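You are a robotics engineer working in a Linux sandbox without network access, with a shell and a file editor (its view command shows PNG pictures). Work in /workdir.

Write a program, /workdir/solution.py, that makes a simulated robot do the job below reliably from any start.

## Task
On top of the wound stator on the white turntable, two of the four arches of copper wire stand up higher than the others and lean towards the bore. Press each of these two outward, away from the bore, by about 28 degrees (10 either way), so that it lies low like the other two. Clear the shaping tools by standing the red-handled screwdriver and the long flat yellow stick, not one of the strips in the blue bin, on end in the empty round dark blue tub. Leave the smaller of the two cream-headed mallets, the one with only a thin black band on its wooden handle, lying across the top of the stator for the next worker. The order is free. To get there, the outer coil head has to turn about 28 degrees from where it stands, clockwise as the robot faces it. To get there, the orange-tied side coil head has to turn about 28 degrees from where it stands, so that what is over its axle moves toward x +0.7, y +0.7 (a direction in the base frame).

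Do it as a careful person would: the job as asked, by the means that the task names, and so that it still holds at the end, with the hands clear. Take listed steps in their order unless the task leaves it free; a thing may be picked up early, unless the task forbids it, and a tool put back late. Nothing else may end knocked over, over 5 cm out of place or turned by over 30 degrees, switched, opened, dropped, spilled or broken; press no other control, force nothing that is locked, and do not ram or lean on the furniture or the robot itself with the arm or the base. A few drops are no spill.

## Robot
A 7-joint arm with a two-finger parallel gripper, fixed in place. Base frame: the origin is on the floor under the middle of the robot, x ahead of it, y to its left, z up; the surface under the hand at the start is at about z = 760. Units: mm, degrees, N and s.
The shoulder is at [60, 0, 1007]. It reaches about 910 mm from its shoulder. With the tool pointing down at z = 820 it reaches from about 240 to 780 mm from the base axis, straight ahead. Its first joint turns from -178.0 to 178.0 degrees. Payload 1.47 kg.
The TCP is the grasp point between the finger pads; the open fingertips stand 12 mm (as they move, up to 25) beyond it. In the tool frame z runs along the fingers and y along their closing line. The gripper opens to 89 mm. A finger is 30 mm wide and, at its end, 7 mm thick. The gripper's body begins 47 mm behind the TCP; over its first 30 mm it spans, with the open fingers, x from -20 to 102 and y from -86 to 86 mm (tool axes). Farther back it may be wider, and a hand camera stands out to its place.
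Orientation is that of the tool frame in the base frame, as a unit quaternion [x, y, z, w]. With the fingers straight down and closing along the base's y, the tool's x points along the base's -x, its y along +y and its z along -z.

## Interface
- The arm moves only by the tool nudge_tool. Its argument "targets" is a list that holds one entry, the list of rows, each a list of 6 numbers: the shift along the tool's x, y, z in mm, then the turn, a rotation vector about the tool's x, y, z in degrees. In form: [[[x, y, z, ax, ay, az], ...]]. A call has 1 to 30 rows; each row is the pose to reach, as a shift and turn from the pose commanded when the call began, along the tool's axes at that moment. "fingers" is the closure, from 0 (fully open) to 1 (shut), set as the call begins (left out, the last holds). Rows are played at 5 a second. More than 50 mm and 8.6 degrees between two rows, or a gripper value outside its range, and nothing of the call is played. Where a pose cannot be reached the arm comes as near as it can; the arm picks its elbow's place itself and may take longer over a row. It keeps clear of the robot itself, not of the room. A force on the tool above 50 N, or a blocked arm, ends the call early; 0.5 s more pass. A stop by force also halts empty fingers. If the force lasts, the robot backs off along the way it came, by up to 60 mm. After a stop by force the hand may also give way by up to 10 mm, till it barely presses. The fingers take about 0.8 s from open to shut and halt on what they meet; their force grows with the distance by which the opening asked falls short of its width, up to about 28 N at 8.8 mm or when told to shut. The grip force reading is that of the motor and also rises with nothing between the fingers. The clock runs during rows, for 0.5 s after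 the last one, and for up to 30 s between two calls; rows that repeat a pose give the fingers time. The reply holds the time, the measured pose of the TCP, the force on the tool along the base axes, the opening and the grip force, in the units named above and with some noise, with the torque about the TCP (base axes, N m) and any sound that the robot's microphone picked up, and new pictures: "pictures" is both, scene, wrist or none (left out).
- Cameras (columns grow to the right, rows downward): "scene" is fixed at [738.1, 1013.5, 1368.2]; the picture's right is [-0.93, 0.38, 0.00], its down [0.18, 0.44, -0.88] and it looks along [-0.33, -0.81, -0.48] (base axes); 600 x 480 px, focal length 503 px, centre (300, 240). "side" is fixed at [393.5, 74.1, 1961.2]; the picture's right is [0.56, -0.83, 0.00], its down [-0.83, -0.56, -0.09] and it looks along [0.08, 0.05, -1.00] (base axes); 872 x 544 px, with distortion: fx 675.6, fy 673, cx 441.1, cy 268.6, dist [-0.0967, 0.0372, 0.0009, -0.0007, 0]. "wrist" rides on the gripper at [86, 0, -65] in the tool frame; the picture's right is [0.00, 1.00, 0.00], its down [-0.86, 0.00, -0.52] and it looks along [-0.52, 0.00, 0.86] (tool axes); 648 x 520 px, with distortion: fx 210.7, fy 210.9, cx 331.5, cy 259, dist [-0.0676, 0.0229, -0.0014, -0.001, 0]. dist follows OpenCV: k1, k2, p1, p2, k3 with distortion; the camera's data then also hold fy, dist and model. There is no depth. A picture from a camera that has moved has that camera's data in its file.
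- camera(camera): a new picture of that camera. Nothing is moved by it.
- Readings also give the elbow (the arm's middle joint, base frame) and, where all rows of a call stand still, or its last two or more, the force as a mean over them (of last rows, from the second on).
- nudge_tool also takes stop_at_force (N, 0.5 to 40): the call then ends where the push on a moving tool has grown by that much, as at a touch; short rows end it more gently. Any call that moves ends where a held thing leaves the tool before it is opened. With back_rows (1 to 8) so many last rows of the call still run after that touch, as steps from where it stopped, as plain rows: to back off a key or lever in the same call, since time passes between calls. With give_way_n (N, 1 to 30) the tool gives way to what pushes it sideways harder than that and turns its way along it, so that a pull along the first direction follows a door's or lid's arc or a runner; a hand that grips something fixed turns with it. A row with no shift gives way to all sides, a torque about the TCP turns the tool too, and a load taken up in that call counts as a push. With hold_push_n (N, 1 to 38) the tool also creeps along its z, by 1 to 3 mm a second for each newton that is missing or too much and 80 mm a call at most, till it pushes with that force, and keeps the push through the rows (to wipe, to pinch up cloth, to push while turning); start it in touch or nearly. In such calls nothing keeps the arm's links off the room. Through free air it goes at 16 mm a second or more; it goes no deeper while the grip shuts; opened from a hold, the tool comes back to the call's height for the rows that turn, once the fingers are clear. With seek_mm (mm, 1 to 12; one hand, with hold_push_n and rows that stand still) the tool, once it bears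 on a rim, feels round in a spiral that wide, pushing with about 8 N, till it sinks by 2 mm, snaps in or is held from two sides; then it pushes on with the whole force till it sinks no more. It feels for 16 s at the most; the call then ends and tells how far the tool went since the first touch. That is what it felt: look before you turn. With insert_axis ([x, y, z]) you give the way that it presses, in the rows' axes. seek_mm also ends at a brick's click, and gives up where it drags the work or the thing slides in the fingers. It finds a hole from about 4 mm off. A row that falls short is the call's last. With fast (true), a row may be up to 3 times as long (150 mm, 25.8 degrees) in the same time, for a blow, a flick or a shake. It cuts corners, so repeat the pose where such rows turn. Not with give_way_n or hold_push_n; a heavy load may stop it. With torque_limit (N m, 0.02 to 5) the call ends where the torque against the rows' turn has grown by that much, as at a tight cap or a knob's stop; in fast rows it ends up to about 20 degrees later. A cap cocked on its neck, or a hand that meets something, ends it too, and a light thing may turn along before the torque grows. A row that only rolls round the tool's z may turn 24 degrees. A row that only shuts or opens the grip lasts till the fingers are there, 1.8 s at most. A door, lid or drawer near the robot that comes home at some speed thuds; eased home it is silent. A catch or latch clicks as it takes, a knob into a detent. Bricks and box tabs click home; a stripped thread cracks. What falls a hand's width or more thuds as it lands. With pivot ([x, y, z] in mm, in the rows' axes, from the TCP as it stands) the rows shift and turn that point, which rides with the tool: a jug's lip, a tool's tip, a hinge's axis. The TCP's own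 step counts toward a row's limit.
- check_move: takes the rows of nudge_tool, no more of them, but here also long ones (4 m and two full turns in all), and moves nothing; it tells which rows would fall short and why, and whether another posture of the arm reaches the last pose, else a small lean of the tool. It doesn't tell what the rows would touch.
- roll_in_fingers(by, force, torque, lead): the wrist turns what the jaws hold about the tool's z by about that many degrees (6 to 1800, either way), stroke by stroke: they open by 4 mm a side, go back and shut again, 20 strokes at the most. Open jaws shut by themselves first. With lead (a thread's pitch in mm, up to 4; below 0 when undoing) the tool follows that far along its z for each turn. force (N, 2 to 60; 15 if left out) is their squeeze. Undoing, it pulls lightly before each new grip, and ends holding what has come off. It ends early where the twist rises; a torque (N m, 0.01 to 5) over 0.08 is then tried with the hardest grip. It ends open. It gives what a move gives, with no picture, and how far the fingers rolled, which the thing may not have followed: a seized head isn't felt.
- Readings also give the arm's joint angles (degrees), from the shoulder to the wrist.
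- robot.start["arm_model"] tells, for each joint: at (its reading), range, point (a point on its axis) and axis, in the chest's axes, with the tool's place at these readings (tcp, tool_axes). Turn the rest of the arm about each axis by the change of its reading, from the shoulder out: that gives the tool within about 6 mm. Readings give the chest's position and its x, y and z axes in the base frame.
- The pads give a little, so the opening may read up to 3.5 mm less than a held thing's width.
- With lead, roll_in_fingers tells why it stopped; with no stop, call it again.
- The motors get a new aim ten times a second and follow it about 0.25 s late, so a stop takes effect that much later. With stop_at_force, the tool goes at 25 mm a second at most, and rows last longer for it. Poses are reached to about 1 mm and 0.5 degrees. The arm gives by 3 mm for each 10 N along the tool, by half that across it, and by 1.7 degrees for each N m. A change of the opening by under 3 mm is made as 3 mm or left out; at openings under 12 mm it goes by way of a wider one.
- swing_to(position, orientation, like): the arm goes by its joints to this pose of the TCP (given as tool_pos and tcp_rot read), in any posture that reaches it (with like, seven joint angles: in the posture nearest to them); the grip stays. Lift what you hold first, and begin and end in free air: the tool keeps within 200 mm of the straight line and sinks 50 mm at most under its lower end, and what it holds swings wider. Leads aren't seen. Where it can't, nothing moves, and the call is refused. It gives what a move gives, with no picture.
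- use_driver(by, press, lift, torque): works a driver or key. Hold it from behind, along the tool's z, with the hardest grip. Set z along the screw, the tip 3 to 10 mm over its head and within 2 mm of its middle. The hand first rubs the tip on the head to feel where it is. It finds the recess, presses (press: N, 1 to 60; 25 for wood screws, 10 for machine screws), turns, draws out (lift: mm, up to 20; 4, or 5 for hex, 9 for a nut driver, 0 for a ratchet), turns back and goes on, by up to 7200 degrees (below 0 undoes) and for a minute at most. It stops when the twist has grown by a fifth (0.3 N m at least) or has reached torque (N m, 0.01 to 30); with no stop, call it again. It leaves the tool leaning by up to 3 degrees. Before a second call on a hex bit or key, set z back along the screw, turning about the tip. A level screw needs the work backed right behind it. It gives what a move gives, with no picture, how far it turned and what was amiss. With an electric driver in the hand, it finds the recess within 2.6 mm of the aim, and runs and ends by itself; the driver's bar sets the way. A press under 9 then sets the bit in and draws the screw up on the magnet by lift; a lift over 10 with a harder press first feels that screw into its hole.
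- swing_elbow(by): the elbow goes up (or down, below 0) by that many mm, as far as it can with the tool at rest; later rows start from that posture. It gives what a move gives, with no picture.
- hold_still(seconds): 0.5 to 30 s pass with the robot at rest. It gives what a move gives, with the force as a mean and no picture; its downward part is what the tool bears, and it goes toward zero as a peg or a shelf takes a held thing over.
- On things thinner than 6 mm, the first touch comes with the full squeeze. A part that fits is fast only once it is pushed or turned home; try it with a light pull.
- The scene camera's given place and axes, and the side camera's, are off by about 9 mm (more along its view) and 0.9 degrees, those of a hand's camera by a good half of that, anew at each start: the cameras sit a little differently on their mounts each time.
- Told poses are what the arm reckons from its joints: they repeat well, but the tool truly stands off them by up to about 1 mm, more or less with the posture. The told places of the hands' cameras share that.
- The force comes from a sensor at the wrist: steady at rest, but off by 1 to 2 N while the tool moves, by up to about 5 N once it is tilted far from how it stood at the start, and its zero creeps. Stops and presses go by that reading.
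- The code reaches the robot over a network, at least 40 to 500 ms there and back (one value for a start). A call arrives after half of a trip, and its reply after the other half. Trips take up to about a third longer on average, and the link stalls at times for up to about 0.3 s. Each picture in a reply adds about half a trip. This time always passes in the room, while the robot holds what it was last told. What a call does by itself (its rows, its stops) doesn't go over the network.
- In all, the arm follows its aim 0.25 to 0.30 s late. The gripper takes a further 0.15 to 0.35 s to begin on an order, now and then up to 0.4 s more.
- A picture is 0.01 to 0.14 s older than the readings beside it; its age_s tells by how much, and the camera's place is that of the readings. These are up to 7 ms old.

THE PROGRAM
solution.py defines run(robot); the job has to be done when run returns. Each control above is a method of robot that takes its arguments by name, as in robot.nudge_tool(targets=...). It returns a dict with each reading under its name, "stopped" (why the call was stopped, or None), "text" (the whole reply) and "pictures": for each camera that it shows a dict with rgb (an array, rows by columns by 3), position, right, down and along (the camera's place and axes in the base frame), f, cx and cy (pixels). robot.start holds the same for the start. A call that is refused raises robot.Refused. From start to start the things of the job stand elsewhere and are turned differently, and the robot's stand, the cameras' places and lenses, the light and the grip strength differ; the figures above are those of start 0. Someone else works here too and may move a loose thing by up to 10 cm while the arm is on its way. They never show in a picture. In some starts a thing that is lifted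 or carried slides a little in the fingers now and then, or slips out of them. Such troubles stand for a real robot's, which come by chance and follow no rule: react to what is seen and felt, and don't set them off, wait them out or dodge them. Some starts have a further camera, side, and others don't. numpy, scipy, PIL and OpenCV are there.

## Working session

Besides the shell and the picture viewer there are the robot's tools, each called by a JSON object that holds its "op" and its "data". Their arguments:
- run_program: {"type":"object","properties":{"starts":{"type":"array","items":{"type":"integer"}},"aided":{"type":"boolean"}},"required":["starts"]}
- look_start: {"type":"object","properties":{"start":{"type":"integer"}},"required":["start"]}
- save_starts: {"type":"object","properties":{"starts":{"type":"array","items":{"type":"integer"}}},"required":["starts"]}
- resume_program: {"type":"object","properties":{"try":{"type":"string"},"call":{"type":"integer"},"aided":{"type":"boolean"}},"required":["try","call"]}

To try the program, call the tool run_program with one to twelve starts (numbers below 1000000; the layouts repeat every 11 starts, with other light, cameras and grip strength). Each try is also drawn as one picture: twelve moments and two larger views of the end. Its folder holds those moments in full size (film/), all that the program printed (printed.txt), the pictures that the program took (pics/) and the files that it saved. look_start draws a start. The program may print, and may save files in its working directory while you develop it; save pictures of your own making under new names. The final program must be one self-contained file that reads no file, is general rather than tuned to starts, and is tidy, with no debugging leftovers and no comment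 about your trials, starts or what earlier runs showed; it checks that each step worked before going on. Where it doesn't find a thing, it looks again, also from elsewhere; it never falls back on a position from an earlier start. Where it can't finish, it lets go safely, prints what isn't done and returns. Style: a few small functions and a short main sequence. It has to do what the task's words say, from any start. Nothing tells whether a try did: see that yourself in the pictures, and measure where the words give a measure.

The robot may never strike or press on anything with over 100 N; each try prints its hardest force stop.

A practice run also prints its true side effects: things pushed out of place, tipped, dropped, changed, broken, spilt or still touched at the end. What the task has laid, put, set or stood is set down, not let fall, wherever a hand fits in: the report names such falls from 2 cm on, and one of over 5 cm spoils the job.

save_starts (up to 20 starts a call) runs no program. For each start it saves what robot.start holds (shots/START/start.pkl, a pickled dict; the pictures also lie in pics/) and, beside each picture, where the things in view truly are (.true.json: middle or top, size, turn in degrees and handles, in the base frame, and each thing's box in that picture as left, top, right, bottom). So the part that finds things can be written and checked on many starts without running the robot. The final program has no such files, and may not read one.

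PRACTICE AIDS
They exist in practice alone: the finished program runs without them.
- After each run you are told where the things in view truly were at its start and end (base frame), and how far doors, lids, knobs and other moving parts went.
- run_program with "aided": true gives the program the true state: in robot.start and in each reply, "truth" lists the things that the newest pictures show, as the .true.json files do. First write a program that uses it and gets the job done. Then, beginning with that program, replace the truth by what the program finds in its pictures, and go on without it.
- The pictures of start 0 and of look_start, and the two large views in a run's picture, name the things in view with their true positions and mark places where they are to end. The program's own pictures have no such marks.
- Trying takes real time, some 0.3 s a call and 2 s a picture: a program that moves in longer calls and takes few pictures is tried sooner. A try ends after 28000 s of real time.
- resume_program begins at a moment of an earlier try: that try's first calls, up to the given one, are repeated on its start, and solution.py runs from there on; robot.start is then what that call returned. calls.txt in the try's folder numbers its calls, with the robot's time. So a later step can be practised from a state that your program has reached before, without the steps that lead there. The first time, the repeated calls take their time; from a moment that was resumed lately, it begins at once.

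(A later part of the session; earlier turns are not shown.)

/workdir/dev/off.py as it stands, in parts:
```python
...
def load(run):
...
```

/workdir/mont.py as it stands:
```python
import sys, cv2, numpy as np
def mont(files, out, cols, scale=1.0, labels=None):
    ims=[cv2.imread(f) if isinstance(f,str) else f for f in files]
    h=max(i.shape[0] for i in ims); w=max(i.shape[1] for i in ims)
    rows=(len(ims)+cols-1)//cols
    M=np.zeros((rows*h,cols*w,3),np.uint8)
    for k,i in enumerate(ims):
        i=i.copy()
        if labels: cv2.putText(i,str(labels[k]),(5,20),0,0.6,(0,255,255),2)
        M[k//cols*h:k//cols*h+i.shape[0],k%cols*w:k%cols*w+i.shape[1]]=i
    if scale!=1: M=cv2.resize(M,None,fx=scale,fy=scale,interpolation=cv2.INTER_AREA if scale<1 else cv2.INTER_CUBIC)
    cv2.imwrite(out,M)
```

{"op": "run_program", "data": {"starts": [100,101,102,103,104,105,106,107,108,109,110]}}

```text
start 100: the program ran to its end; ended at 446 s after 223 calls; force stops 0; side effects: none; picture: runs/036_start100/film.png
truly, at the start (base frame, mm): outer coil head middle [501.0, 118.0, 971.0], turned to -28.0 degrees (shut -30.0, open 14.0); orange-tied side coil head middle [494.0, 174.0, 973.0], turned to -28.0 degrees (shut -30.0, open 14.0); red screwdriver middle [311.0, 441.0, 769.0], turned -123.0 degrees; dark blue tub middle [453.0, 377.0, 803.0], turned -88.0 degrees; yellow slot stick middle [486.0, 537.0, 769.0], turned -85.0 degrees; small nylon mallet middle [521.0, -54.0, 774.0], turned -154.0 degrees; wound stator middle [468.0, 148.0, 872.0], turned -135.0 degrees; untied side coil head middle [438.0, 118.0, 964.0], turned to -0.0 degrees (shut -30.0, open 14.0); inner coil head middle [438.0, 182.0, 964.0], turned to -0.0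 degrees (shut -30.0, open 36.0)
truly, at the end (base frame, mm): outer coil head middle [510.0, 113.0, 962.0], turned to -0.4 degrees (shut -30.0, open 14.0); orange-tied side coil head middle [501.0, 183.0, 964.0], turned to -0.3 degrees (shut -30.0, open 14.0); red screwdriver middle [460.0, 379.0, 841.0], turned -2.0 degrees; dark blue tub middle [453.0, 377.0, 803.0], turned -88.0 degrees; yellow slot stick middle [413.0, 387.0, 835.0], turned 162.0 degrees; small nylon mallet middle [473.0, 127.0, 981.0], turned -85.0 degrees; wound stator middle [468.0, 148.0, 872.0], turned -133.0 degrees; untied side coil head middle [439.0, 117.0, 964.0], turned to -0.2 degrees (shut -30.0, open 14.0); inner coil head middle [438.0, 180.0, 964.0], turned to -0.2 degrees (shut -30.0, open 36.0); turntable middle [470.0, 150.0, 776.0], turned to 2.1 degrees (shut 0.0, open 360.0); turntable base middle [470.0, 150.0, 765.0], turned -90.0 degrees; insulation paper strip middle [647.0, 116.0, 760.0], its own corners [[652.0, 171.0, 760.0], [635.0, 62.0, 760.0], [641.0, 61.0, 760.0], [659.0, 170.0, 760.0]], 100% lying open; nylon shaping mandrel middle [726.0, 283.0, 832.0], turned -90.0 degrees; insulation paper strip middle [432.0, -49.0, 760.0], its own corners [[376.0, -33.0, 760.0], [375.0, -42.0, 760.0], [488.0, -65.0, 760.0], [490.0, -56.0, 760.0]], 100% lying open
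truly, parts that move: outer coil head turns from -30 (shut) to 14 (open) degrees: -28 at the start, -28 to -0.4 on the way, -0.4 at the end; orange-tied side coil head turns from -30 (shut) to 14 (open) degrees: -28 at the start, -28 to -0.3 on the way, -0.3 at the end; untied side coil head turns from -30 (shut) to 14 (open) degrees: -0 at the start, -0.3 to -0 on the way, -0.2 at the end; inner coil head turns from -30 (shut) to 36 (open) degrees: -0 at the start, -0.2 to -0 on the way, -0.2 at the end; turntable turns from 0 (shut) to 360 (open) degrees: 0 at the start, -1 to 5.1 on the way, 2.1 at the end; cradle roller turns from 0 (shut) to 360 (open) degrees: -0 at the start, -0 to -0 on the way, -0 at the end; tongs arm turns from 0 (shut) to 17 (open) degrees: -0 at the start, -0 to -0 on the way, -0 at the end; cradle roller turns from 0 (shut) to 360 (open) degrees: -0 at the start, -0 to -0 on the way, -0 at the end

start 101: the program ran to its end; ended at 390 s after 214 calls; force stops 0; side effects: none; picture: runs/036_start101/film.png
truly, at the start (base frame, mm): outer coil head middle [501.0, 118.0, 971.0], turned to -28.0 degrees (shut -30.0, open 14.0); orange-tied side coil head middle [494.0, 174.0, 973.0], turned to -28.0 degrees (shut -30.0, open 14.0); red screwdriver middle [304.0, 431.0, 769.0], turned 66.0 degrees; dark blue tub middle [430.0, 360.0, 803.0], turned -90.0 degrees; yellow slot stick middle [486.0, 537.0, 769.0], turned -85.0 degrees; small nylon mallet middle [521.0, -54.0, 774.0], turned -154.0 degrees; wound stator middle [468.0, 148.0, 872.0], turned -135.0 degrees; untied side coil head middle [438.0, 118.0, 964.0], turned to -0.0 degrees (shut -30.0, open 14.0); inner coil head middle [438.0, 182.0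, 964.0], turned to -0.0 degrees (shut -30.0, open 36.0); insulation paper strip middle [432.0, -49.0, 760.0], its own corners [[376.0, -33.0, 760.0], [375.0, -42.0, 760.0], [488.0, -65.0, 760.0], [490.0, -56.0, 760.0]], 100% lying open
truly, at the end (base frame, mm): outer coil head middle [513.0, 115.0, 961.0], turned to 1.3 degrees (shut -30.0, open 14.0); orange-tied side coil head middle [499.0, 185.0, 964.0], turned to -1.8 degrees (shut -30.0, open 14.0); red screwdriver middle [436.0, 360.0, 841.0], turned -32.0 degrees; dark blue tub middle [430.0, 360.0, 803.0], turned -90.0 degrees; yellow slot stick middle [393.0, 339.0, 836.0], turned -145.0 degrees; small nylon mallet middle [474.0, 125.0, 982.0], turned -83.0 degrees; wound stator middle [468.0, 147.0, 872.0], turned -129.0 degrees; untied side coil head middle [442.0, 115.0, 964.0], turned to -0.2 degrees (shut -30.0, open 14.0); inner coil head middle [436.0, 178.0, 964.0], turned to -0.1 degrees (shut -30.0, open 36.0); turntable middle [470.0, 150.0, 776.0], turned to 5.9 degrees (shut 0.0, open 360.0); turntable base middle [470.0, 150.0, 765.0], turned -90.0 degrees; insulation paper strip middle [647.0, 116.0, 760.0], its own corners [[652.0, 171.0, 760.0], [635.0, 62.0, 760.0], [641.0, 61.0, 760.0], [659.0, 170.0, 760.0]], 100% lying open; nylon shaping mandrel middle [726.0, 283.0, 832.0], turned -90.0 degrees; insulation paper strip middle [432.0, -49.0, 760.0], its own corners [[376.0, -33.0, 760.0], [375.0, -42.0, 760.0], [488.0, -65.0, 760.0], [490.0, -56.0, 760.0]], 100% lying open
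truly, parts that move: outer coil head turns from -30 (shut) to 14 (open) degrees: -28 at the start, -28 to 1.3 on the way, 1.3 at the end; orange-tied side coil head turns from -30 (shut) to 14 (open) degrees: -28 at the start, -28 to -1.8 on the way, -1.8 at the end; untied side coil head turns from -30 (shut) to 14 (open) degrees: -0 at the start, -0.2 to -0 on the way, -0.2 at the end; inner coil head turns from -30 (shut) to 36 (open) degrees: -0 at the start, -0.1 to -0 on the way, -0.1 at the end; turntable turns from 0 (shut) to 360 (open) degrees: 0 at the start, -0.2 to 6.1 on the way, 5.9 at the end; cradle roller turns from 0 (shut) to 360 (open) degrees: -0 at the start, -0 to -0 on the way, -0 at the end; tongs arm turns from 0 (shut) to 17 (open) degrees: -0 at the start, -0 to -0 on the way, -0 at the end; cradle roller turns from 0 (shut) to 360 (open) degrees: -0 at the start, -0 to -0 on the way, -0 at the end

start 102: the program ran to its end; ended at 467 s after 256 calls; force stops 0; side effects: none; picture: runs/036_start102/film.png
truly, at the start (base frame, mm): outer coil head middle [509.0, -271.0, 971.0], turned to -28.0 degrees (shut -30.0, open 14.0); orange-tied side coil head middle [543.0, -226.0, 973.0], turned to -28.0 degrees (shut -30.0, open 14.0); red screwdriver middle [576.0, 37.0, 769.0], turned -119.0 degrees; dark blue tub middle [629.0, -49.0, 803.0], turned -135.0 degrees; yellow slot stick middle [794.0, 37.0, 769.0], turned -130.0 degrees; small nylon mallet middle [401.0, -407.0, 774.0], turned 161.0 degrees; wound stator middle [506.0, -226.0, 872.0], turned -180.0 degrees
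truly, at the end (base frame, mm): outer coil head middle [503.0, -281.0, 963.0], turned to -1.8 degrees (shut -30.0, open 14.0); orange-tied side coil head middle [553.0, -231.0, 965.0], turned to -3.9 degrees (shut -30.0, open 14.0); red screwdriver middle [633.0, -53.0, 841.0], turned -61.0 degrees; dark blue tub middle [629.0, -49.0, 803.0], turned -135.0 degrees; yellow slot stick middle [610.0, -13.0, 835.0], turned 119.0 degrees; small nylon mallet middle [487.0, -238.0, 984.0], turned -156.0 degrees; wound stator middle [506.0, -226.0, 872.0], turned 174.0 degrees; untied side coil head middle [464.0, -222.0, 964.0], turned to -0.3 degrees (shut -30.0, open 14.0); inner coil head middle [514.0, -182.0, 964.0], turned to -0.1 degrees (shut -30.0, open 36.0); turntable middle [509.0, -226.0, 776.0], turned to -6.1 degrees (shut 0.0, open 360.0); turntable base middle [509.0, -226.0, 765.0], turned -135.0 degrees; insulation paper strip middle [342.0, -340.0, 760.0], its own corners [[313.0, -290.0, 760.0], [306.0, -295.0, 760.0], [370.0, -391.0, 760.0], [378.0, -386.0, 760.0]], 100% lying open; insulation paper strip middle [610.0, -375.0, 760.0], its own corners [[653.0, -340.0, 760.0], [563.0, -405.0, 760.0], [567.0, -410.0, 760.0], [657.0, -346.0, 760.0]], 100% lying open; thread offcut middle [365.0, -115.0, 761.0]
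truly, parts that move: outer coil head turns from -30 (shut) to 14 (open) degrees: -28 at the start, -28 to -1.8 on the way, -1.8 at the end; orange-tied side coil head turns from -30 (shut) to 14 (open) degrees: -28 at the start, -28 to -3.9 on the way, -3.9 at the end; inner coil head turns from -30 (shut) to 36 (open) degrees: -0 at the start, -0.1 to -0 on the way, -0.1 at the end; untied side coil head turns from -30 (shut) to 14 (open) degrees: -0 at the start, -0.3 to -0 on the way, -0.3 at the end; turntable turns from 0 (shut) to 360 (open) degrees: 0 at the start, -6.5 to 3.8 on the way, -6.1 at the end; long-nose pliers handle turns from 0 (shut) to 32 (open) degrees: 0 at the start, 0 to 0 on the way, 0 at the end; cradle roller turns from 0 (shut) to 360 (open) degrees: -0 at the start, -0 to -0 on the way, -0 at the end; tongs arm turns from 0 (shut) to 17 (open) degrees: -0 at the start, -0 to -0 on the way, -0 at the end

start 103: the program ran to its end; ended at 461 s after 232 calls; force stops 0; side effects: none; picture: runs/036_start103/film.png
truly, at the start (base frame, mm): outer coil head middle [438.0, -412.0, 971.0], turned to -28.0 degrees (shut -30.0, open 14.0); orange-tied side coil head middle [473.0, -367.0, 973.0], turned to -28.0 degrees (shut -30.0, open 14.0); red screwdriver middle [482.0, -84.0, 769.0], turned -134.0 degrees; dark blue tub middle [555.0, -214.0, 803.0], turned 148.0 degrees; yellow slot stick middle [724.0, -105.0, 769.0], turned -130.0 degrees; small nylon mallet middle [330.0, -548.0, 774.0], turned 161.0 degrees; wound stator middle [435.0, -368.0, 872.0], turned -180.0 degrees; untied side coil head middle [393.0, -368.0, 964.0], turned to -0.0 degrees (shut -30.0, open 14.0); inner coil head middle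 [438.0, -323.0, 964.0], turned to -0.0 degrees (shut -30.0, open 36.0); thread offcut middle [295.0, -257.0, 761.0]; turntable middle [438.0, -368.0, 776.0], turned to 0.0 degrees (shut 0.0, open 360.0); insulation paper strip middle [271.0, -482.0, 760.0], its own corners [[243.0, -431.0, 760.0], [235.0, -436.0, 760.0], [299.0, -532.0, 760.0], [307.0, -527.0, 760.0]], 100% lying open; turntable base middle [438.0, -368.0, 765.0], turned -135.0 degrees
truly, at the end (base frame, mm): outer coil head middle [442.0, -422.0, 963.0], turned to -1.7 degrees (shut -30.0, open 14.0); orange-tied side coil head middle [482.0, -365.0, 966.0], turned to -5.9 degrees (shut -30.0, open 14.0); red screwdriver middle [557.0, -221.0, 841.0], turned -104.0 degrees; dark blue tub middle [555.0, -214.0, 803.0], turned 148.0 degrees; yellow slot stick middle [544.0, -175.0, 834.0], turned 109.0 degrees; small nylon mallet middle [422.0, -387.0, 983.0], turned -132.0 degrees; wound stator middle [435.0, -368.0, 872.0], turned -176.0 degrees; untied side coil head middle [393.0, -371.0, 964.0], turned to -0.3 degrees (shut -30.0, open 14.0); inner coil head middle [436.0, -323.0, 964.0], turned to -0.2 degrees (shut -30.0, open 36.0); turntable middle [439.0, -368.0, 776.0], turned to 3.7 degrees (shut 0.0, open 360.0); turntable base middle [439.0, -368.0, 765.0], turned -135.0 degrees; insulation paper strip middle [271.0, -482.0, 760.0], its own corners [[243.0, -431.0, 760.0], [235.0, -436.0, 760.0], [299.0, -532.0, 760.0], [307.0, -527.0, 760.0]], 100% lying open; thread offcut middle [295.0, -257.0, 761.0]; insulation paper strip middle [539.0, -517.0, 760.0], its own corners [[582.0, -482.0, 760.0], [493.0, -546.0, 760.0], [497.0, -552.0, 760.0], [586.0, -487.0, 760.0]], 100% lying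 open
truly, parts that move: outer coil head turns from -30 (shut) to 14 (open) degrees: -28 at the start, -28 to -1.7 on the way, -1.7 at the end; orange-tied side coil head turns from -30 (shut) to 14 (open) degrees: -28 at the start, -28 to -5.9 on the way, -5.9 at the end; untied side coil head turns from -30 (shut) to 14 (open) degrees: -0 at the start, -0.3 to -0 on the way, -0.3 at the end; inner coil head turns from -30 (shut) to 36 (open) degrees: -0 at the start, -0.2 to -0 on the way, -0.2 at the end; turntable turns from 0 (shut) to 360 (open) degrees: 0 at the start, -3.7 to 4 on the way, 3.7 at the end; cradle roller turns from 0 (shut) to 360 (open) degrees: -0 at the start, -0 to -0 on the way, -0 at the end; cradle roller turns from 0 (shut) to 360 (open) degrees: -0 at the start, -0 to -0 on the way, -0 at the end; cradle roller turns from 0 (shut) to 360 (open) degrees: -0 at the start, -0 to -0 on the way, -0 at the end

start 104: the program ran to its end; ended at 455 s after 248 calls; force stops 0; side effects: none; picture: runs/036_start104/film.png
truly, at the start (base frame, mm): outer coil head middle [501.0, 118.0, 971.0], turned to -28.0 degrees (shut -30.0, open 14.0); orange-tied side coil head middle [494.0, 174.0, 973.0], turned to -28.0 degrees (shut -30.0, open 14.0); red screwdriver middle [326.0, 371.0, 769.0], turned -96.0 degrees; dark blue tub middle [423.0, 348.0, 803.0], turned -18.0 degrees; yellow slot stick middle [486.0, 537.0, 769.0], turned -85.0 degrees; small nylon mallet middle [521.0, -54.0, 774.0], turned -154.0 degrees; wound stator middle [468.0, 148.0, 872.0], turned -135.0 degrees; untied side coil head middle [438.0, 118.0, 964.0], turned to -0.0 degrees (shut -30.0, open 14.0); inner coil head middle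 [438.0, 182.0, 964.0], turned to -0.0 degrees (shut -30.0, open 36.0); turntable middle [470.0, 150.0, 776.0], turned to 0.0 degrees (shut 0.0, open 360.0); turntable base middle [470.0, 150.0, 765.0], turned -90.0 degrees; insulation paper strip middle [432.0, -49.0, 760.0], its own corners [[376.0, -33.0, 760.0], [375.0, -42.0, 760.0], [488.0, -65.0, 760.0], [490.0, -56.0, 760.0]], 100% lying open; thread offcut middle [290.0, 127.0, 761.0]; insulation paper strip middle [647.0, 116.0, 760.0], its own corners [[652.0, 171.0, 760.0], [635.0, 62.0, 760.0], [641.0, 61.0, 760.0], [659.0, 170.0, 760.0]], 100% lying open
truly, at the end (base frame, mm): outer coil head middle [513.0, 115.0, 962.0], turned to 0.0 degrees (shut -30.0, open 14.0); orange-tied side coil head middle [498.0, 185.0, 965.0], turned to -3.1 degrees (shut -30.0, open 14.0); red screwdriver middle [422.0, 349.0, 841.0], turned 1.0 degrees; dark blue tub middle [423.0, 348.0, 803.0], turned -18.0 degrees; yellow slot stick middle [383.0, 358.0, 835.0], turned 166.0 degrees; small nylon mallet middle [474.0, 127.0, 982.0], turned -81.0 degrees; wound stator middle [468.0, 147.0, 872.0], turned -129.0 degrees; untied side coil head middle [442.0, 115.0, 964.0], turned to -0.2 degrees (shut -30.0, open 14.0); inner coil head middle [435.0, 178.0, 964.0], turned to -0.1 degrees (shut -30.0, open 36.0); turntable middle [470.0, 150.0, 776.0], turned to 6.0 degrees (shut 0.0, open 360.0); turntable base middle [470.0, 150.0, 765.0], turned -90.0 degrees; insulation paper strip middle [647.0, 116.0, 760.0], its own corners [[652.0, 171.0, 760.0], [635.0, 62.0, 760.0], [641.0, 61.0, 760.0], [659.0, 170.0, 760.0]], 100% lying open; nylon shaping mandrel middle [726.0, 283.0, 832.0], turned -90.0 degrees; insulation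 paper strip middle [432.0, -49.0, 760.0], its own corners [[376.0, -33.0, 760.0], [375.0, -42.0, 760.0], [488.0, -65.0, 760.0], [490.0, -56.0, 760.0]], 100% lying open
truly, parts that move: outer coil head turns from -30 (shut) to 14 (open) degrees: -28 at the start, -28 to -0 on the way, 0 at the end; orange-tied side coil head turns from -30 (shut) to 14 (open) degrees: -28 at the start, -28 to -3.1 on the way, -3.1 at the end; untied side coil head turns from -30 (shut) to 14 (open) degrees: -0 at the start, -0.2 to -0 on the way, -0.2 at the end; inner coil head turns from -30 (shut) to 36 (open) degrees: -0 at the start, -0.1 to -0 on the way, -0.1 at the end; turntable turns from 0 (shut) to 360 (open) degrees: 0 at the start, -0.4 to 6.2 on the way, 6 at the end; cradle roller turns from 0 (shut) to 360 (open) degrees: -0 at the start, -0 to -0 on the way, -0 at the end; cradle roller turns from 0 (shut) to 360 (open) degrees: -0 at the start, -0 to -0 on the way, -0 at the end; cradle roller turns from 0 (shut) to 360 (open) degrees: -0 at the start, -0 to -0 on the way, -0 at the end

start 105: the program ran to its end; ended at 396 s after 200 calls; force stops 0; side effects: none; picture: runs/036_start105/film.png
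truly, at the start (base frame, mm): outer coil head middle [368.0, -483.0, 971.0], turned to -28.0 degrees (shut -30.0, open 14.0); orange-tied side coil head middle [402.0, -438.0, 973.0], turned to -28.0 degrees (shut -30.0, open 14.0); red screwdriver middle [468.0, -112.0, 769.0], turned 48.0 degrees; dark blue tub middle [487.0, -219.0, 803.0], turned 59.0 degrees; yellow slot stick middle [653.0, -175.0, 769.0], turned -130.0 degrees; small nylon mallet middle [259.0, -619.0, 774.0], turned 161.0 degrees; wound stator middle [365.0, -438.0, 872.0], turned -180.0 degrees; untied side coil head middle [322.0, -438.0, 964.0], turned to -0.0 degrees (shut -30.0, open 14.0); inner coil head middle [368.0, -394.0, 964.0], turned to -0.0 degrees (shut -30.0, open 36.0); turntable middle [368.0, -438.0, 776.0], turned to 0.0 degrees (shut 0.0, open 360.0); thread offcut middle [224.0, -327.0, 761.0]; turntable base middle [368.0, -438.0, 765.0], turned -135.0 degrees
truly, at the end (base frame, mm): outer coil head middle [371.0, -493.0, 963.0], turned to -2.0 degrees (shut -30.0, open 14.0); orange-tied side coil head middle [412.0, -436.0, 965.0], turned to -4.2 degrees (shut -30.0, open 14.0); red screwdriver middle [486.0, -226.0, 841.0], turned 142.0 degrees; dark blue tub middle [486.0, -219.0, 803.0], turned 59.0 degrees; yellow slot stick middle [444.0, -219.0, 836.0], turned 174.0 degrees; small nylon mallet middle [350.0, -428.0, 983.0], turned 142.0 degrees; wound stator middle [365.0, -439.0, 872.0], turned -177.0 degrees; untied side coil head middle [323.0, -441.0, 964.0], turned to -0.3 degrees (shut -30.0, open 14.0); inner coil head middle [366.0, -394.0, 964.0], turned to -0.2 degrees (shut -30.0, open 36.0); turntable middle [368.0, -438.0, 776.0],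 turned to 2.9 degrees (shut 0.0, open 360.0); turntable base middle [368.0, -438.0, 765.0], turned -135.0 degrees; insulation paper strip middle [200.0, -552.0, 760.0], its own corners [[172.0, -502.0, 760.0], [164.0, -507.0, 760.0], [229.0, -603.0, 760.0], [236.0, -598.0, 760.0]], 100% lying open; insulation paper strip middle [469.0, -588.0, 760.0], its own corners [[512.0, -552.0, 760.0], [422.0, -617.0, 760.0], [426.0, -623.0, 760.0], [516.0, -558.0, 760.0]], 100% lying open
truly, parts that move: outer coil head turns from -30 (shut) to 14 (open) degrees: -28 at the start, -28 to -2 on the way, -2 at the end; orange-tied side coil head turns from -30 (shut) to 14 (open) degrees: -28 at the start, -28 to -4.2 on the way, -4.2 at the end; untied side coil head turns from -30 (shut) to 14 (open) degrees: -0 at the start, -0.3 to -0 on the way, -0.3 at the end; inner coil head turns from -30 (shut) to 36 (open) degrees: -0 at the start, -0.2 to -0 on the way, -0.2 at the end; turntable turns from 0 (shut) to 360 (open) degrees: 0 at the start, -6 to 3.8 on the way, 2.9 at the end; tongs arm turns from 0 (shut) to 17 (open) degrees: -0 at the start, -0 to -0 on the way, -0 at the end; cradle roller turns from 0 (shut) to 360 (open) degrees: -0 at the start, -0 to -0 on the way, -0 at the end; cradle roller turns from 0 (shut) to 360 (open) degrees: -0 at the start, -0 to -0 on the way, -0 at the end

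start 106: the program ran to its end; ended at 363 s after 194 calls; force stops 0; side effects: none; picture: runs/036_start106/film.png
truly, at the start (base frame, mm): outer coil head middle [451.0, 68.0, 971.0], turned to -28.0 degrees (shut -30.0, open 14.0); orange-tied side coil head middle [444.0, 124.0, 973.0], turned to -28.0 degrees (shut -30.0, open 14.0); red screwdriver middle [245.0, 263.0, 769.0], turned -69.0 degrees; dark blue tub middle [362.0, 326.0, 803.0], turned -11.0 degrees; yellow slot stick middle [436.0, 487.0, 769.0], turned -85.0 degrees; small nylon mallet middle [471.0, -104.0, 774.0], turned -154.0 degrees; wound stator middle [418.0, 98.0, 872.0], turned -135.0 degrees; inner coil head middle [388.0, 132.0, 964.0], turned to -0.0 degrees (shut -30.0, open 36.0); untied side coil head middle [388.0, 68.0, 964.0], turned to -0.0 degrees (shut -30.0, open 14.0); turntable middle [420.0, 100.0, 776.0], turned to 0.0 degrees (shut 0.0, open 360.0)
truly, at the end (base frame, mm): outer coil head middle [461.0, 63.0, 962.0], turned to -1.2 degrees (shut -30.0, open 14.0); orange-tied side coil head middle [450.0, 133.0, 964.0], turned to -1.6 degrees (shut -30.0, open 14.0); red screwdriver middle [369.0, 323.0, 841.0], turned -45.0 degrees; dark blue tub middle [362.0, 326.0, 803.0], turned -11.0 degrees; yellow slot stick middle [323.0, 337.0, 834.0], turned 162.0 degrees; small nylon mallet middle [424.0, 75.0, 982.0], turned -85.0 degrees; wound stator middle [418.0, 98.0, 872.0], turned -132.0 degrees; untied side coil head middle [390.0, 66.0, 964.0], turned to -0.2 degrees (shut -30.0, open 14.0); inner coil head middle [387.0, 130.0, 964.0], turned to -0.1 degrees (shut -30.0, open 36.0); turntable middle [420.0, 100.0, 776.0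], turned to 2.7 degrees (shut 0.0, open 360.0); nylon shaping mandrel middle [676.0, 233.0, 832.0], turned -90.0 degrees; insulation paper strip middle [597.0, 66.0, 760.0], its own corners [[602.0, 121.0, 760.0], [585.0, 12.0, 760.0], [591.0, 11.0, 760.0], [609.0, 120.0, 760.0]], 100% lying open; insulation paper strip middle [382.0, -99.0, 760.0], its own corners [[326.0, -83.0, 760.0], [324.0, -92.0, 760.0], [438.0, -115.0, 760.0], [440.0, -106.0, 760.0]], 100% lying open
truly, parts that move: outer coil head turns from -30 (shut) to 14 (open) degrees: -28 at the start, -28 to -1.2 on the way, -1.2 at the end; orange-tied side coil head turns from -30 (shut) to 14 (open) degrees: -28 at the start, -28 to -1.6 on the way, -1.6 at the end; inner coil head turns from -30 (shut) to 36 (open) degrees: -0 at the start, -0.1 to -0 on the way, -0.1 at the end; untied side coil head turns from -30 (shut) to 14 (open) degrees: -0 at the start, -0.2 to -0 on the way, -0.2 at the end; turntable turns from 0 (shut) to 360 (open) degrees: 0 at the start, -0.9 to 3.8 on the way, 2.7 at the end; cradle roller turns from 0 (shut) to 360 (open) degrees: -0 at the start, -0 to -0 on the way, -0 at the end; long-nose pliers handle turns from 0 (shut) to 32 (open) degrees: 0 at the start, 0 to 0 on the way, 0 at the end; tongs arm turns from 0 (shut) to 17 (open) degrees: -0 at the start, -0 to -0 on the way, -0 at the end

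start 107: the program ran to its end; ended at 421 s after 217 calls; force stops 0; side effects: none; picture: runs/036_start107/film.png
truly, at the start (base frame, mm): outer coil head middle [438.0, -271.0, 971.0], turned to -28.0 degrees (shut -30.0, open 14.0); orange-tied side coil head middle [473.0, -226.0, 973.0], turned to -28.0 degrees (shut -30.0, open 14.0); red screwdriver middle [570.0, 103.0, 769.0], turned -46.0 degrees; dark blue tub middle [535.0, -35.0, 803.0], turned -106.0 degrees; yellow slot stick middle [724.0, 37.0, 769.0], turned -130.0 degrees; small nylon mallet middle [330.0, -407.0, 774.0], turned 161.0 degrees; wound stator middle [435.0, -226.0, 872.0], turned -180.0 degrees; untied side coil head middle [393.0, -226.0, 964.0], turned to -0.0 degrees (shut -30.0, open 14.0); inner coil head middle [438.0, -181.0, 964.0], turned to -0.0 degrees (shut -30.0, open 36.0); insulation paper strip middle [271.0, -340.0, 760.0], its own corners [[242.0, -290.0, 760.0], [235.0, -295.0, 760.0], [299.0, -391.0, 760.0], [307.0, -386.0, 760.0]], 100% lying open
truly, at the end (base frame, mm): outer coil head middle [439.0, -281.0, 962.0], turned to -0.5 degrees (shut -30.0, open 14.0); orange-tied side coil head middle [483.0, -226.0, 965.0], turned to -3.1 degrees (shut -30.0, open 14.0); red screwdriver middle [537.0, -39.0, 841.0], turned -82.0 degrees; dark blue tub middle [535.0, -35.0, 803.0], turned -106.0 degrees; yellow slot stick middle [514.0, 1.0, 835.0], turned 119.0 degrees; small nylon mallet middle [423.0, -245.0, 982.0], turned -133.0 degrees; wound stator middle [435.0, -226.0, 872.0], turned -180.0 degrees; untied side coil head middle [393.0, -227.0, 964.0], turned to -0.2 degrees (shut -30.0, open 14.0); inner coil head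 middle [438.0, -182.0, 964.0], turned to -0.2 degrees (shut -30.0, open 36.0); turntable middle [439.0, -226.0, 776.0], turned to 0.3 degrees (shut 0.0, open 360.0); turntable base middle [439.0, -226.0, 765.0], turned -135.0 degrees; insulation paper strip middle [539.0, -375.0, 760.0], its own corners [[582.0, -340.0, 760.0], [493.0, -405.0, 760.0], [497.0, -410.0, 760.0], [586.0, -346.0, 760.0]], 100% lying open; nylon shaping mandrel middle [714.0, -313.0, 832.0], turned -135.0 degrees; insulation paper strip middle [271.0, -340.0, 760.0], its own corners [[242.0, -290.0, 760.0], [235.0, -295.0, 760.0], [299.0, -391.0, 760.0], [307.0, -386.0, 760.0]], 100% lying open
truly, parts that move: outer coil head turns from -30 (shut) to 14 (open) degrees: -28 at the start, -28 to -0.5 on the way, -0.5 at the end; orange-tied side coil head turns from -30 (shut) to 14 (open) degrees: -28 at the start, -28 to -3.1 on the way, -3.1 at the end; untied side coil head turns from -30 (shut) to 14 (open) degrees: -0 at the start, -0.3 to -0 on the way, -0.2 at the end; inner coil head turns from -30 (shut) to 36 (open) degrees: -0 at the start, -0.2 to -0 on the way, -0.2 at the end; turntable turns from 0 (shut) to 360 (open) degrees: 0 at the start, -3.2 to 4.1 on the way, 0.3 at the end; cradle roller turns from 0 (shut) to 360 (open) degrees: -0 at the start, -0 to -0 on the way, -0 at the end; tongs arm turns from 0 (shut) to 17 (open) degrees: -0 at the start, -0 to -0 on the way, -0 at the end; cradle roller turns from 0 (shut) to 360 (open) degrees: -0 at the start, -0 to -0 on the way, -0 at the end

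start 108: the program ran to its end; ended at 433 s after 207 calls; force stops 0; side effects: none; picture: runs/036_start108/film.png
truly, at the start (base frame, mm): outer coil head middle [509.0, -341.0, 971.0], turned to -28.0 degrees (shut -30.0, open 14.0); orange-tied side coil head middle [543.0, -297.0, 973.0], turned to -28.0 degrees (shut -30.0, open 14.0); red screwdriver middle [548.0, -17.0, 769.0], turned -148.0 degrees; dark blue tub middle [629.0, -120.0, 803.0], turned -135.0 degrees; yellow slot stick middle [794.0, -34.0, 769.0], turned -130.0 degrees; small nylon mallet middle [401.0, -478.0, 774.0], turned 161.0 degrees; wound stator middle [506.0, -297.0, 872.0], turned -180.0 degrees; inner coil head middle [509.0, -252.0, 964.0], turned to -0.0 degrees (shut -30.0, open 36.0); untied side coil head middle [464.0, -297.0, 964.0], turned to -0.0 degrees (shut -30.0, open 14.0); thread offcut middle [365.0, -186.0, 761.0]; turntable middle [509.0, -297.0, 776.0], turned to 0.0 degrees (shut 0.0, open 360.0); turntable base middle [509.0, -297.0, 765.0], turned -135.0 degrees
truly, at the end (base frame, mm): outer coil head middle [504.0, -351.0, 963.0], turned to -2.6 degrees (shut -30.0, open 14.0); orange-tied side coil head middle [553.0, -301.0, 966.0], turned to -6.0 degrees (shut -30.0, open 14.0); red screwdriver middle [630.0, -130.0, 841.0], turned -117.0 degrees; dark blue tub middle [629.0, -120.0, 803.0], turned -135.0 degrees; yellow slot stick middle [613.0, -89.0, 829.0], turned 118.0 degrees; small nylon mallet middle [489.0, -309.0, 984.0], turned -152.0 degrees; wound stator middle [506.0, -297.0, 872.0], turned 175.0 degrees; untied side coil head middle [464.0, -293.0, 964.0], turned to -0.3 degrees (shut -30.0, open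 14.0); inner coil head middle [513.0, -253.0, 964.0], turned to -0.2 degrees (shut -30.0, open 36.0); turntable middle [509.0, -297.0, 776.0], turned to -5.3 degrees (shut 0.0, open 360.0); turntable base middle [509.0, -297.0, 765.0], turned -135.0 degrees; insulation paper strip middle [342.0, -411.0, 760.0], its own corners [[313.0, -360.0, 760.0], [306.0, -365.0, 760.0], [370.0, -462.0, 760.0], [378.0, -457.0, 760.0]], 100% lying open; insulation paper strip middle [610.0, -446.0, 760.0], its own corners [[653.0, -411.0, 760.0], [563.0, -476.0, 760.0], [567.0, -481.0, 760.0], [657.0, -417.0, 760.0]], 100% lying open; thread offcut middle [365.0, -186.0, 761.0]
truly, parts that move: outer coil head turns from -30 (shut) to 14 (open) degrees: -28 at the start, -28 to -2.6 on the way, -2.6 at the end; orange-tied side coil head turns from -30 (shut) to 14 (open) degrees: -28 at the start, -28 to -6 on the way, -6 at the end; inner coil head turns from -30 (shut) to 36 (open) degrees: -0 at the start, -0.2 to -0 on the way, -0.2 at the end; untied side coil head turns from -30 (shut) to 14 (open) degrees: -0 at the start, -0.3 to -0 on the way, -0.3 at the end; turntable turns from 0 (shut) to 360 (open) degrees: 0 at the start, -6.2 to 4 on the way, -5.3 at the end; long-nose pliers handle turns from 0 (shut) to 32 (open) degrees: 0 at the start, 0 to 0 on the way, 0 at the end; cradle roller turns from 0 (shut) to 360 (open) degrees: -0 at the start, -0 to -0 on the way, -0 at the end; tongs arm turns from 0 (shut) to 17 (open) degrees: -0 at the start, -0 to -0 on the way, -0 at the end

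start 109: the program ran to its end; ended at 401 s after 213 calls; force stops 0; side effects: none; picture: runs/036_start109/film.png
truly, at the start (base frame, mm): outer coil head middle [551.0, 118.0, 971.0], turned to -28.0 degrees (shut -30.0, open 14.0); orange-tied side coil head middle [544.0, 174.0, 973.0], turned to -28.0 degrees (shut -30.0, open 14.0); red screwdriver middle [338.0, 334.0, 769.0], turned -113.0 degrees; dark blue tub middle [455.0, 331.0, 803.0], turned -90.0 degrees; yellow slot stick middle [536.0, 537.0, 769.0], turned -85.0 degrees; small nylon mallet middle [571.0, -54.0, 774.0], turned -154.0 degrees; wound stator middle [518.0, 148.0, 872.0], turned -135.0 degrees; untied side coil head middle [488.0, 118.0, 964.0], turned to -0.0 degrees (shut -30.0, open 14.0); inner coil head middle [488.0, 182.0, 964.0], turned to -0.0 degrees (shut -30.0, open 36.0)
truly, at the end (base frame, mm): outer coil head middle [559.0, 111.0, 962.0], turned to -0.3 degrees (shut -30.0, open 14.0); orange-tied side coil head middle [551.0, 182.0, 965.0], turned to -3.5 degrees (shut -30.0, open 14.0); red screwdriver middle [458.0, 331.0, 841.0], turned -31.0 degrees; dark blue tub middle [455.0, 331.0, 803.0], turned -90.0 degrees; yellow slot stick middle [415.0, 342.0, 835.0], turned 163.0 degrees; small nylon mallet middle [520.0, 128.0, 982.0], turned -92.0 degrees; wound stator middle [518.0, 148.0, 872.0], turned -135.0 degrees; untied side coil head middle [488.0, 118.0, 964.0], turned to -0.2 degrees (shut -30.0, open 14.0); inner coil head middle [488.0, 181.0, 964.0], turned to -0.1 degrees (shut -30.0, open 36.0); turntable middle [520.0, 150.0, 776.0], turned to 0.5 degrees (shut 0.0, open 360.0); insulation paper strip middle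 [482.0, -49.0, 760.0], its own corners [[426.0, -34.0, 760.0], [425.0, -42.0, 760.0], [538.0, -65.0, 760.0], [540.0, -56.0, 760.0]], 100% lying open; insulation paper strip middle [697.0, 116.0, 760.0], its own corners [[702.0, 171.0, 760.0], [685.0, 62.0, 760.0], [691.0, 61.0, 760.0], [709.0, 170.0, 760.0]], 100% lying open; thread offcut middle [340.0, 127.0, 761.0]
truly, parts that move: outer coil head turns from -30 (shut) to 14 (open) degrees: -28 at the start, -28 to -0.3 on the way, -0.3 at the end; orange-tied side coil head turns from -30 (shut) to 14 (open) degrees: -28 at the start, -28 to -3.5 on the way, -3.5 at the end; untied side coil head turns from -30 (shut) to 14 (open) degrees: -0 at the start, -0.3 to -0 on the way, -0.2 at the end; inner coil head turns from -30 (shut) to 36 (open) degrees: -0 at the start, -0.1 to -0 on the way, -0.1 at the end; turntable turns from 0 (shut) to 360 (open) degrees: 0 at the start, -2.5 to 2.8 on the way, 0.5 at the end; long-nose pliers handle turns from 0 (shut) to 32 (open) degrees: 0 at the start, 0 to 0 on the way, 0 at the end; cradle roller turns from 0 (shut) to 360 (open) degrees: -0 at the start, -0 to -0 on the way, -0 at the end; tongs arm turns from 0 (shut) to 17 (open) degrees: -0 at the start, -0 to -0 on the way, -0 at the end

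start 110: the program ran to its end; ended at 493 s after 256 calls; force stops 0; side effects: none; picture: runs/036_start110/film.png
truly, at the start (base frame, mm): outer coil head middle [551.0, 68.0, 971.0], turned to -28.0 degrees (shut -30.0, open 14.0); orange-tied side coil head middle [544.0, 124.0, 973.0], turned to -28.0 degrees (shut -30.0, open 14.0); red screwdriver middle [394.0, 444.0, 769.0], turned 2.0 degrees; dark blue tub middle [462.0, 310.0, 803.0], turned 91.0 degrees; yellow slot stick middle [536.0, 488.0, 769.0], turned -85.0 degrees; small nylon mallet middle [571.0, -104.0, 774.0], turned -154.0 degrees; wound stator middle [518.0, 98.0, 872.0], turned -135.0 degrees; untied side coil head middle [488.0, 68.0, 964.0], turned to -0.0 degrees (shut -30.0, open 14.0); inner coil head middle [488.0, 132.0, 964.0], turned to -0.0 degrees (shut -30.0, open 36.0)
truly, at the end (base frame, mm): outer coil head middle [563.0, 66.0, 962.0], turned to -1.2 degrees (shut -30.0, open 14.0); orange-tied side coil head middle [548.0, 135.0, 965.0], turned to -3.4 degrees (shut -30.0, open 14.0); red screwdriver middle [466.0, 309.0, 841.0], turned 92.0 degrees; dark blue tub middle [462.0, 310.0, 803.0], turned 91.0 degrees; yellow slot stick middle [442.0, 278.0, 831.0], turned -124.0 degrees; small nylon mallet middle [526.0, 76.0, 982.0], turned -80.0 degrees; wound stator middle [518.0, 98.0, 872.0], turned -128.0 degrees; untied side coil head middle [492.0, 64.0, 964.0], turned to -0.3 degrees (shut -30.0, open 14.0); inner coil head middle [485.0, 128.0, 964.0], turned to -0.2 degrees (shut -30.0, open 36.0); turntable middle [520.0, 100.0, 776.0], turned to 6.9 degrees (shut 0.0, open 360.0); turntable base middle [520.0, 100.0, 765.0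], turned -90.0 degrees; insulation paper strip middle [482.0, -99.0, 760.0], its own corners [[426.0, -83.0, 760.0], [425.0, -92.0, 760.0], [538.0, -115.0, 760.0], [540.0, -106.0, 760.0]], 100% lying open; insulation paper strip middle [697.0, 66.0, 760.0], its own corners [[702.0, 121.0, 760.0], [685.0, 12.0, 760.0], [691.0, 11.0, 760.0], [709.0, 120.0, 760.0]], 100% lying open; thread offcut middle [340.0, 77.0, 761.0]
truly, parts that move: outer coil head turns from -30 (shut) to 14 (open) degrees: -28 at the start, -28 to -1.2 on the way, -1.2 at the end; orange-tied side coil head turns from -30 (shut) to 14 (open) degrees: -28 at the start, -28 to -3.4 on the way, -3.4 at the end; untied side coil head turns from -30 (shut) to 14 (open) degrees: -0 at the start, -0.3 to -0 on the way, -0.3 at the end; inner coil head turns from -30 (shut) to 36 (open) degrees: -0 at the start, -0.2 to -0 on the way, -0.2 at the end; turntable turns from 0 (shut) to 360 (open) degrees: 0 at the start, -3.1 to 6.9 on the way, 6.9 at the end; cradle roller turns from 0 (shut) to 360 (open) degrees: -0 at the start, -0 to -0 on the way, -0 at the end; tongs arm turns from 0 (shut) to 17 (open) degrees: -0 at the start, -0 to -0 on the way, -0 at the end; cradle roller turns from 0 (shut) to 360 (open) degrees: -0 at the start, -0 to -0 on the way, -0 at the end
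```

View /workdir/runs/036_start108/film.png

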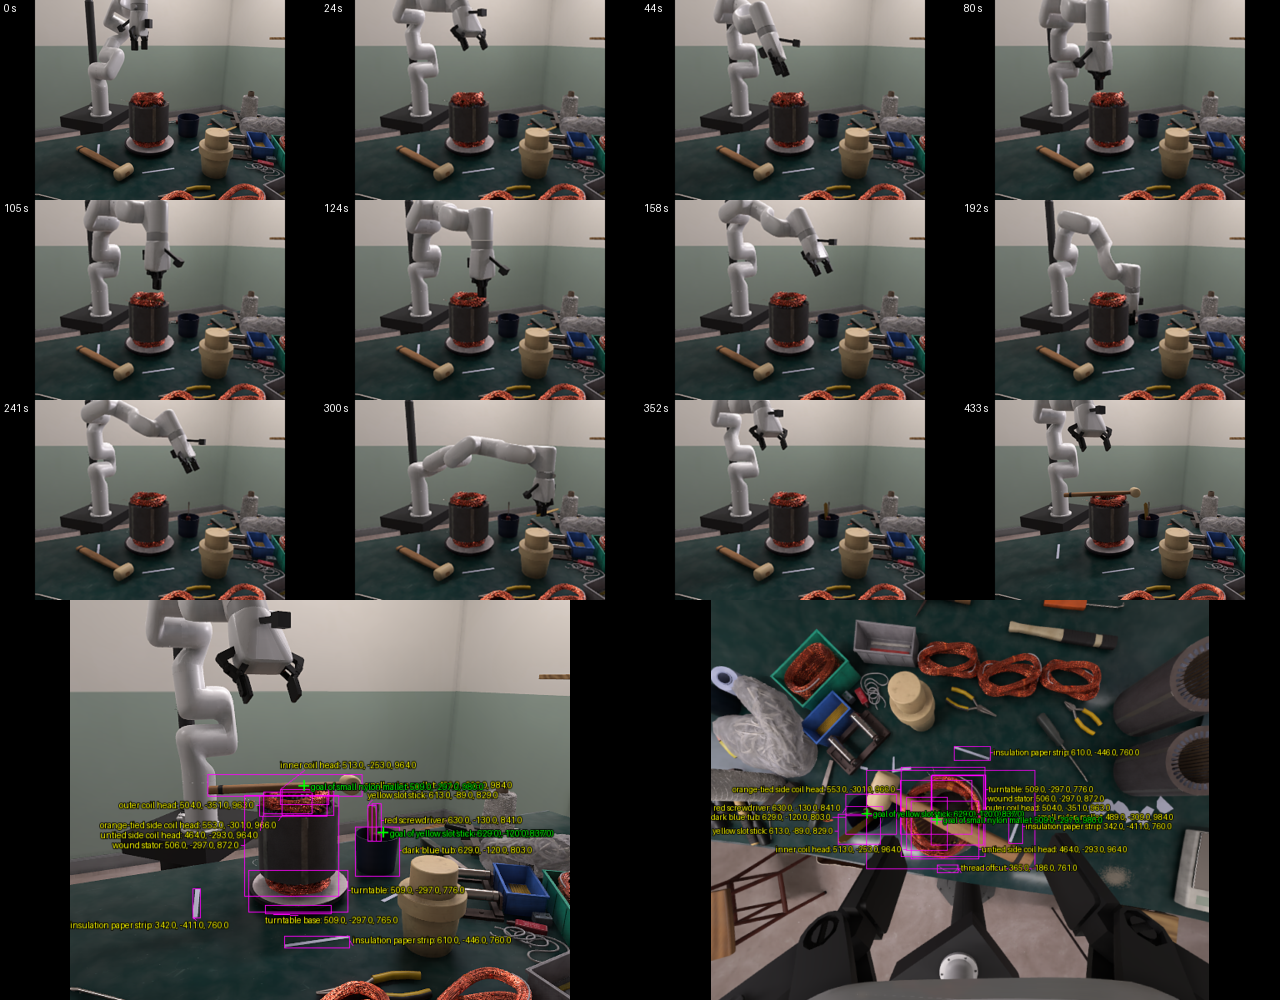

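```bash
cd /workdir; cp solution.py dev/final_036.py; wc -c runs/036_start1*/printed.txt | tail -12; ls runs/036_start108 runs/036_start108/film; ls runs/036_start110/pics | wc -l
```

```text
0 runs/036_start100/printed.txt
0 runs/036_start101/printed.txt
0 runs/036_start102/printed.txt
0 runs/036_start103/printed.txt
0 runs/036_start104/printed.txt
0 runs/036_start105/printed.txt
0 runs/036_start106/printed.txt
0 runs/036_start107/printed.txt
0 runs/036_start108/printed.txt
0 runs/036_start109/printed.txt
0 runs/036_start110/printed.txt
0 total
runs/036_start108:
calls.txt
film
film.png
pics
printed.txt
solution.py

runs/036_start108/film:
00_0s.png
01_24s.png
02_44s.png
03_80s.png
04_105s.png
05_124s.png
06_158s.png
07_192s.png
08_241s.png
09_300s.png
10_352s.png
11_433s.png
122
```

```bash
cd /workdir; ls shots/0 shots/0/pics; grep -l -i goal shots/*/pics/*.json start0/pics/*.json | head; python - <<'E'
import json,glob
for f in glob.glob('/workdir/shots/0/pics/*side*.true.json'):
    d=json.load(open(f)); 
    L=d if isinstance(d,list) else [x for v in d.values() if isinstance(v,list) for x in v]
    print(type(d), list(d)[:8] if isinstance(d,dict) else len(d))
    for t in L:
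        s=json.dumps(t)
        if 'goal' in s or 'tub' in s or 'stick' in s: print(s[:400])
E
```

```text
shots/0:
pics
start.pkl

shots/0/pics:
000_scene.json
000_scene.png
000_scene.true.json
000_side.json
000_side.png
000_side.true.json
000_wrist.json
000_wrist.png
000_wrist.true.json
<class 'dict'> ['time_s', 'things']
{"name": "dark blue tub", "centre": [462.0, 310.0, 803.0], "size": [100.0, 98.0, 85.0], "yaw": 91.0, "tilt": 0, "foot_top_z": [760.0, 845.0], "box": [317, 190, 378, 252]}
{"name": "yellow slot stick", "centre": [536.0, 488.0, 769.0], "size": [145.0, 19.0, 3.0], "yaw": -85.0, "tilt": 6, "foot_top_z": [760.0, 778.0], "box": [259, 121, 330, 162]}
```

```bash
cd /workdir; ls runs/036_start110/pics | head -4; head -c 700 runs/036_start110/pics/$(ls runs/036_start110/pics | grep json | sed -n 20p); echo; cat > dev/t_seq.py <<'E'
import json,glob,sys,os
for run in sys.argv[1:]:
    out=[]
    for f in sorted(glob.glob(f'runs/{run}/pics/*wrist.json')):
        d=json.load(open(f)); p=d['position']; n=os.path.basename(f).split('_')[0]
        if p[2]<1000: out.append(f"[{n}:{p[0]:.0f},{p[1]:.0f}]")
        else: out.append('.')
    print(run[4:],''.join(out))
E
python dev/t_seq.py $(ls runs | grep ^036)
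```

```text
000_scene.json
000_scene.png
000_side.json
000_side.png
{"position": [413.4, 435.4, 1159.2], "right": [0.7248, -0.689, 0.0001], "down": [-0.689, -0.7248, 0.0056], "along": [-0.0037, -0.0042, -1.0], "f": 210.7, "cx": 331.5, "cy": 259.0, "fy": 210.9, "dist": [-0.0676, 0.0229, -0.0014, -0.001, 0], "model": "radial", "age_s": 0.027}
start100 ..................[111:329,470]..........[165:497,402]......[190:496,411]..........[238:469,-80]....
start101 ..................[113:358,553]..........[176:484,550]..........[228:460,-83]....
start102 ..................[117:551,-8]......[158:754,116]..........[221:713,-59]..........[273:338,-384]....
start103 ..................[115:399,-168]..........[168:642,-200]..........[219:278,-529]......[249:261,-524]....
start104 ..................[112:309,216]......[135:309,211]..........[194:499,398]......[217:497,412]..........[265:471,-78]....
start105 ..................[114:547,-23]..........[163:647,-181]..........[212:354,-652]....
start106 ..................[108:287,152]..........[156:449,348]..........[204:424,-128]....
start107 ..................[116:663,8]..........[182:634,-72]..........[231:278,-390]....
start108 ..................[117:447,-81]..........[170:712,-131]..........[222:336,-456]....
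start109 ..................[113:286,211]..........[177:547,399]..........[226:507,-85]....
start110 ..................[113:513,450]..........[163:548,348]......[193:547,363]......[222:535,505]..........[274:521,-128]....
```

```bash
cd /workdir; python - <<'E'
import cv2
from mont import mont
L=[('100',165),('103',219),('104',112),('104',194),('110',163),('110',193)]
mont([cv2.imread(f'runs/036_start{k}/pics/{n:03d}_wrist.png') for k,n in L],'v/h.png',3,0.7,[f'{k} #{n}' for k,n in L])
E
for k in 100:165 103:219 104:112 104:194 110:163 110:193; do s=${k%:*}; n=${k#*:}; echo $k $(ls runs/036_start$s/pics | grep wrist.png | cut -c1-3 | awk -v n=$n '$1+0>=n+0' | head -3); done
```

```text
100:165 165 173 175
103:219 219 234 236
104:112 112 119 122
104:194 194 201 203
110:163 163 178 180
110:193 193 208 210
```

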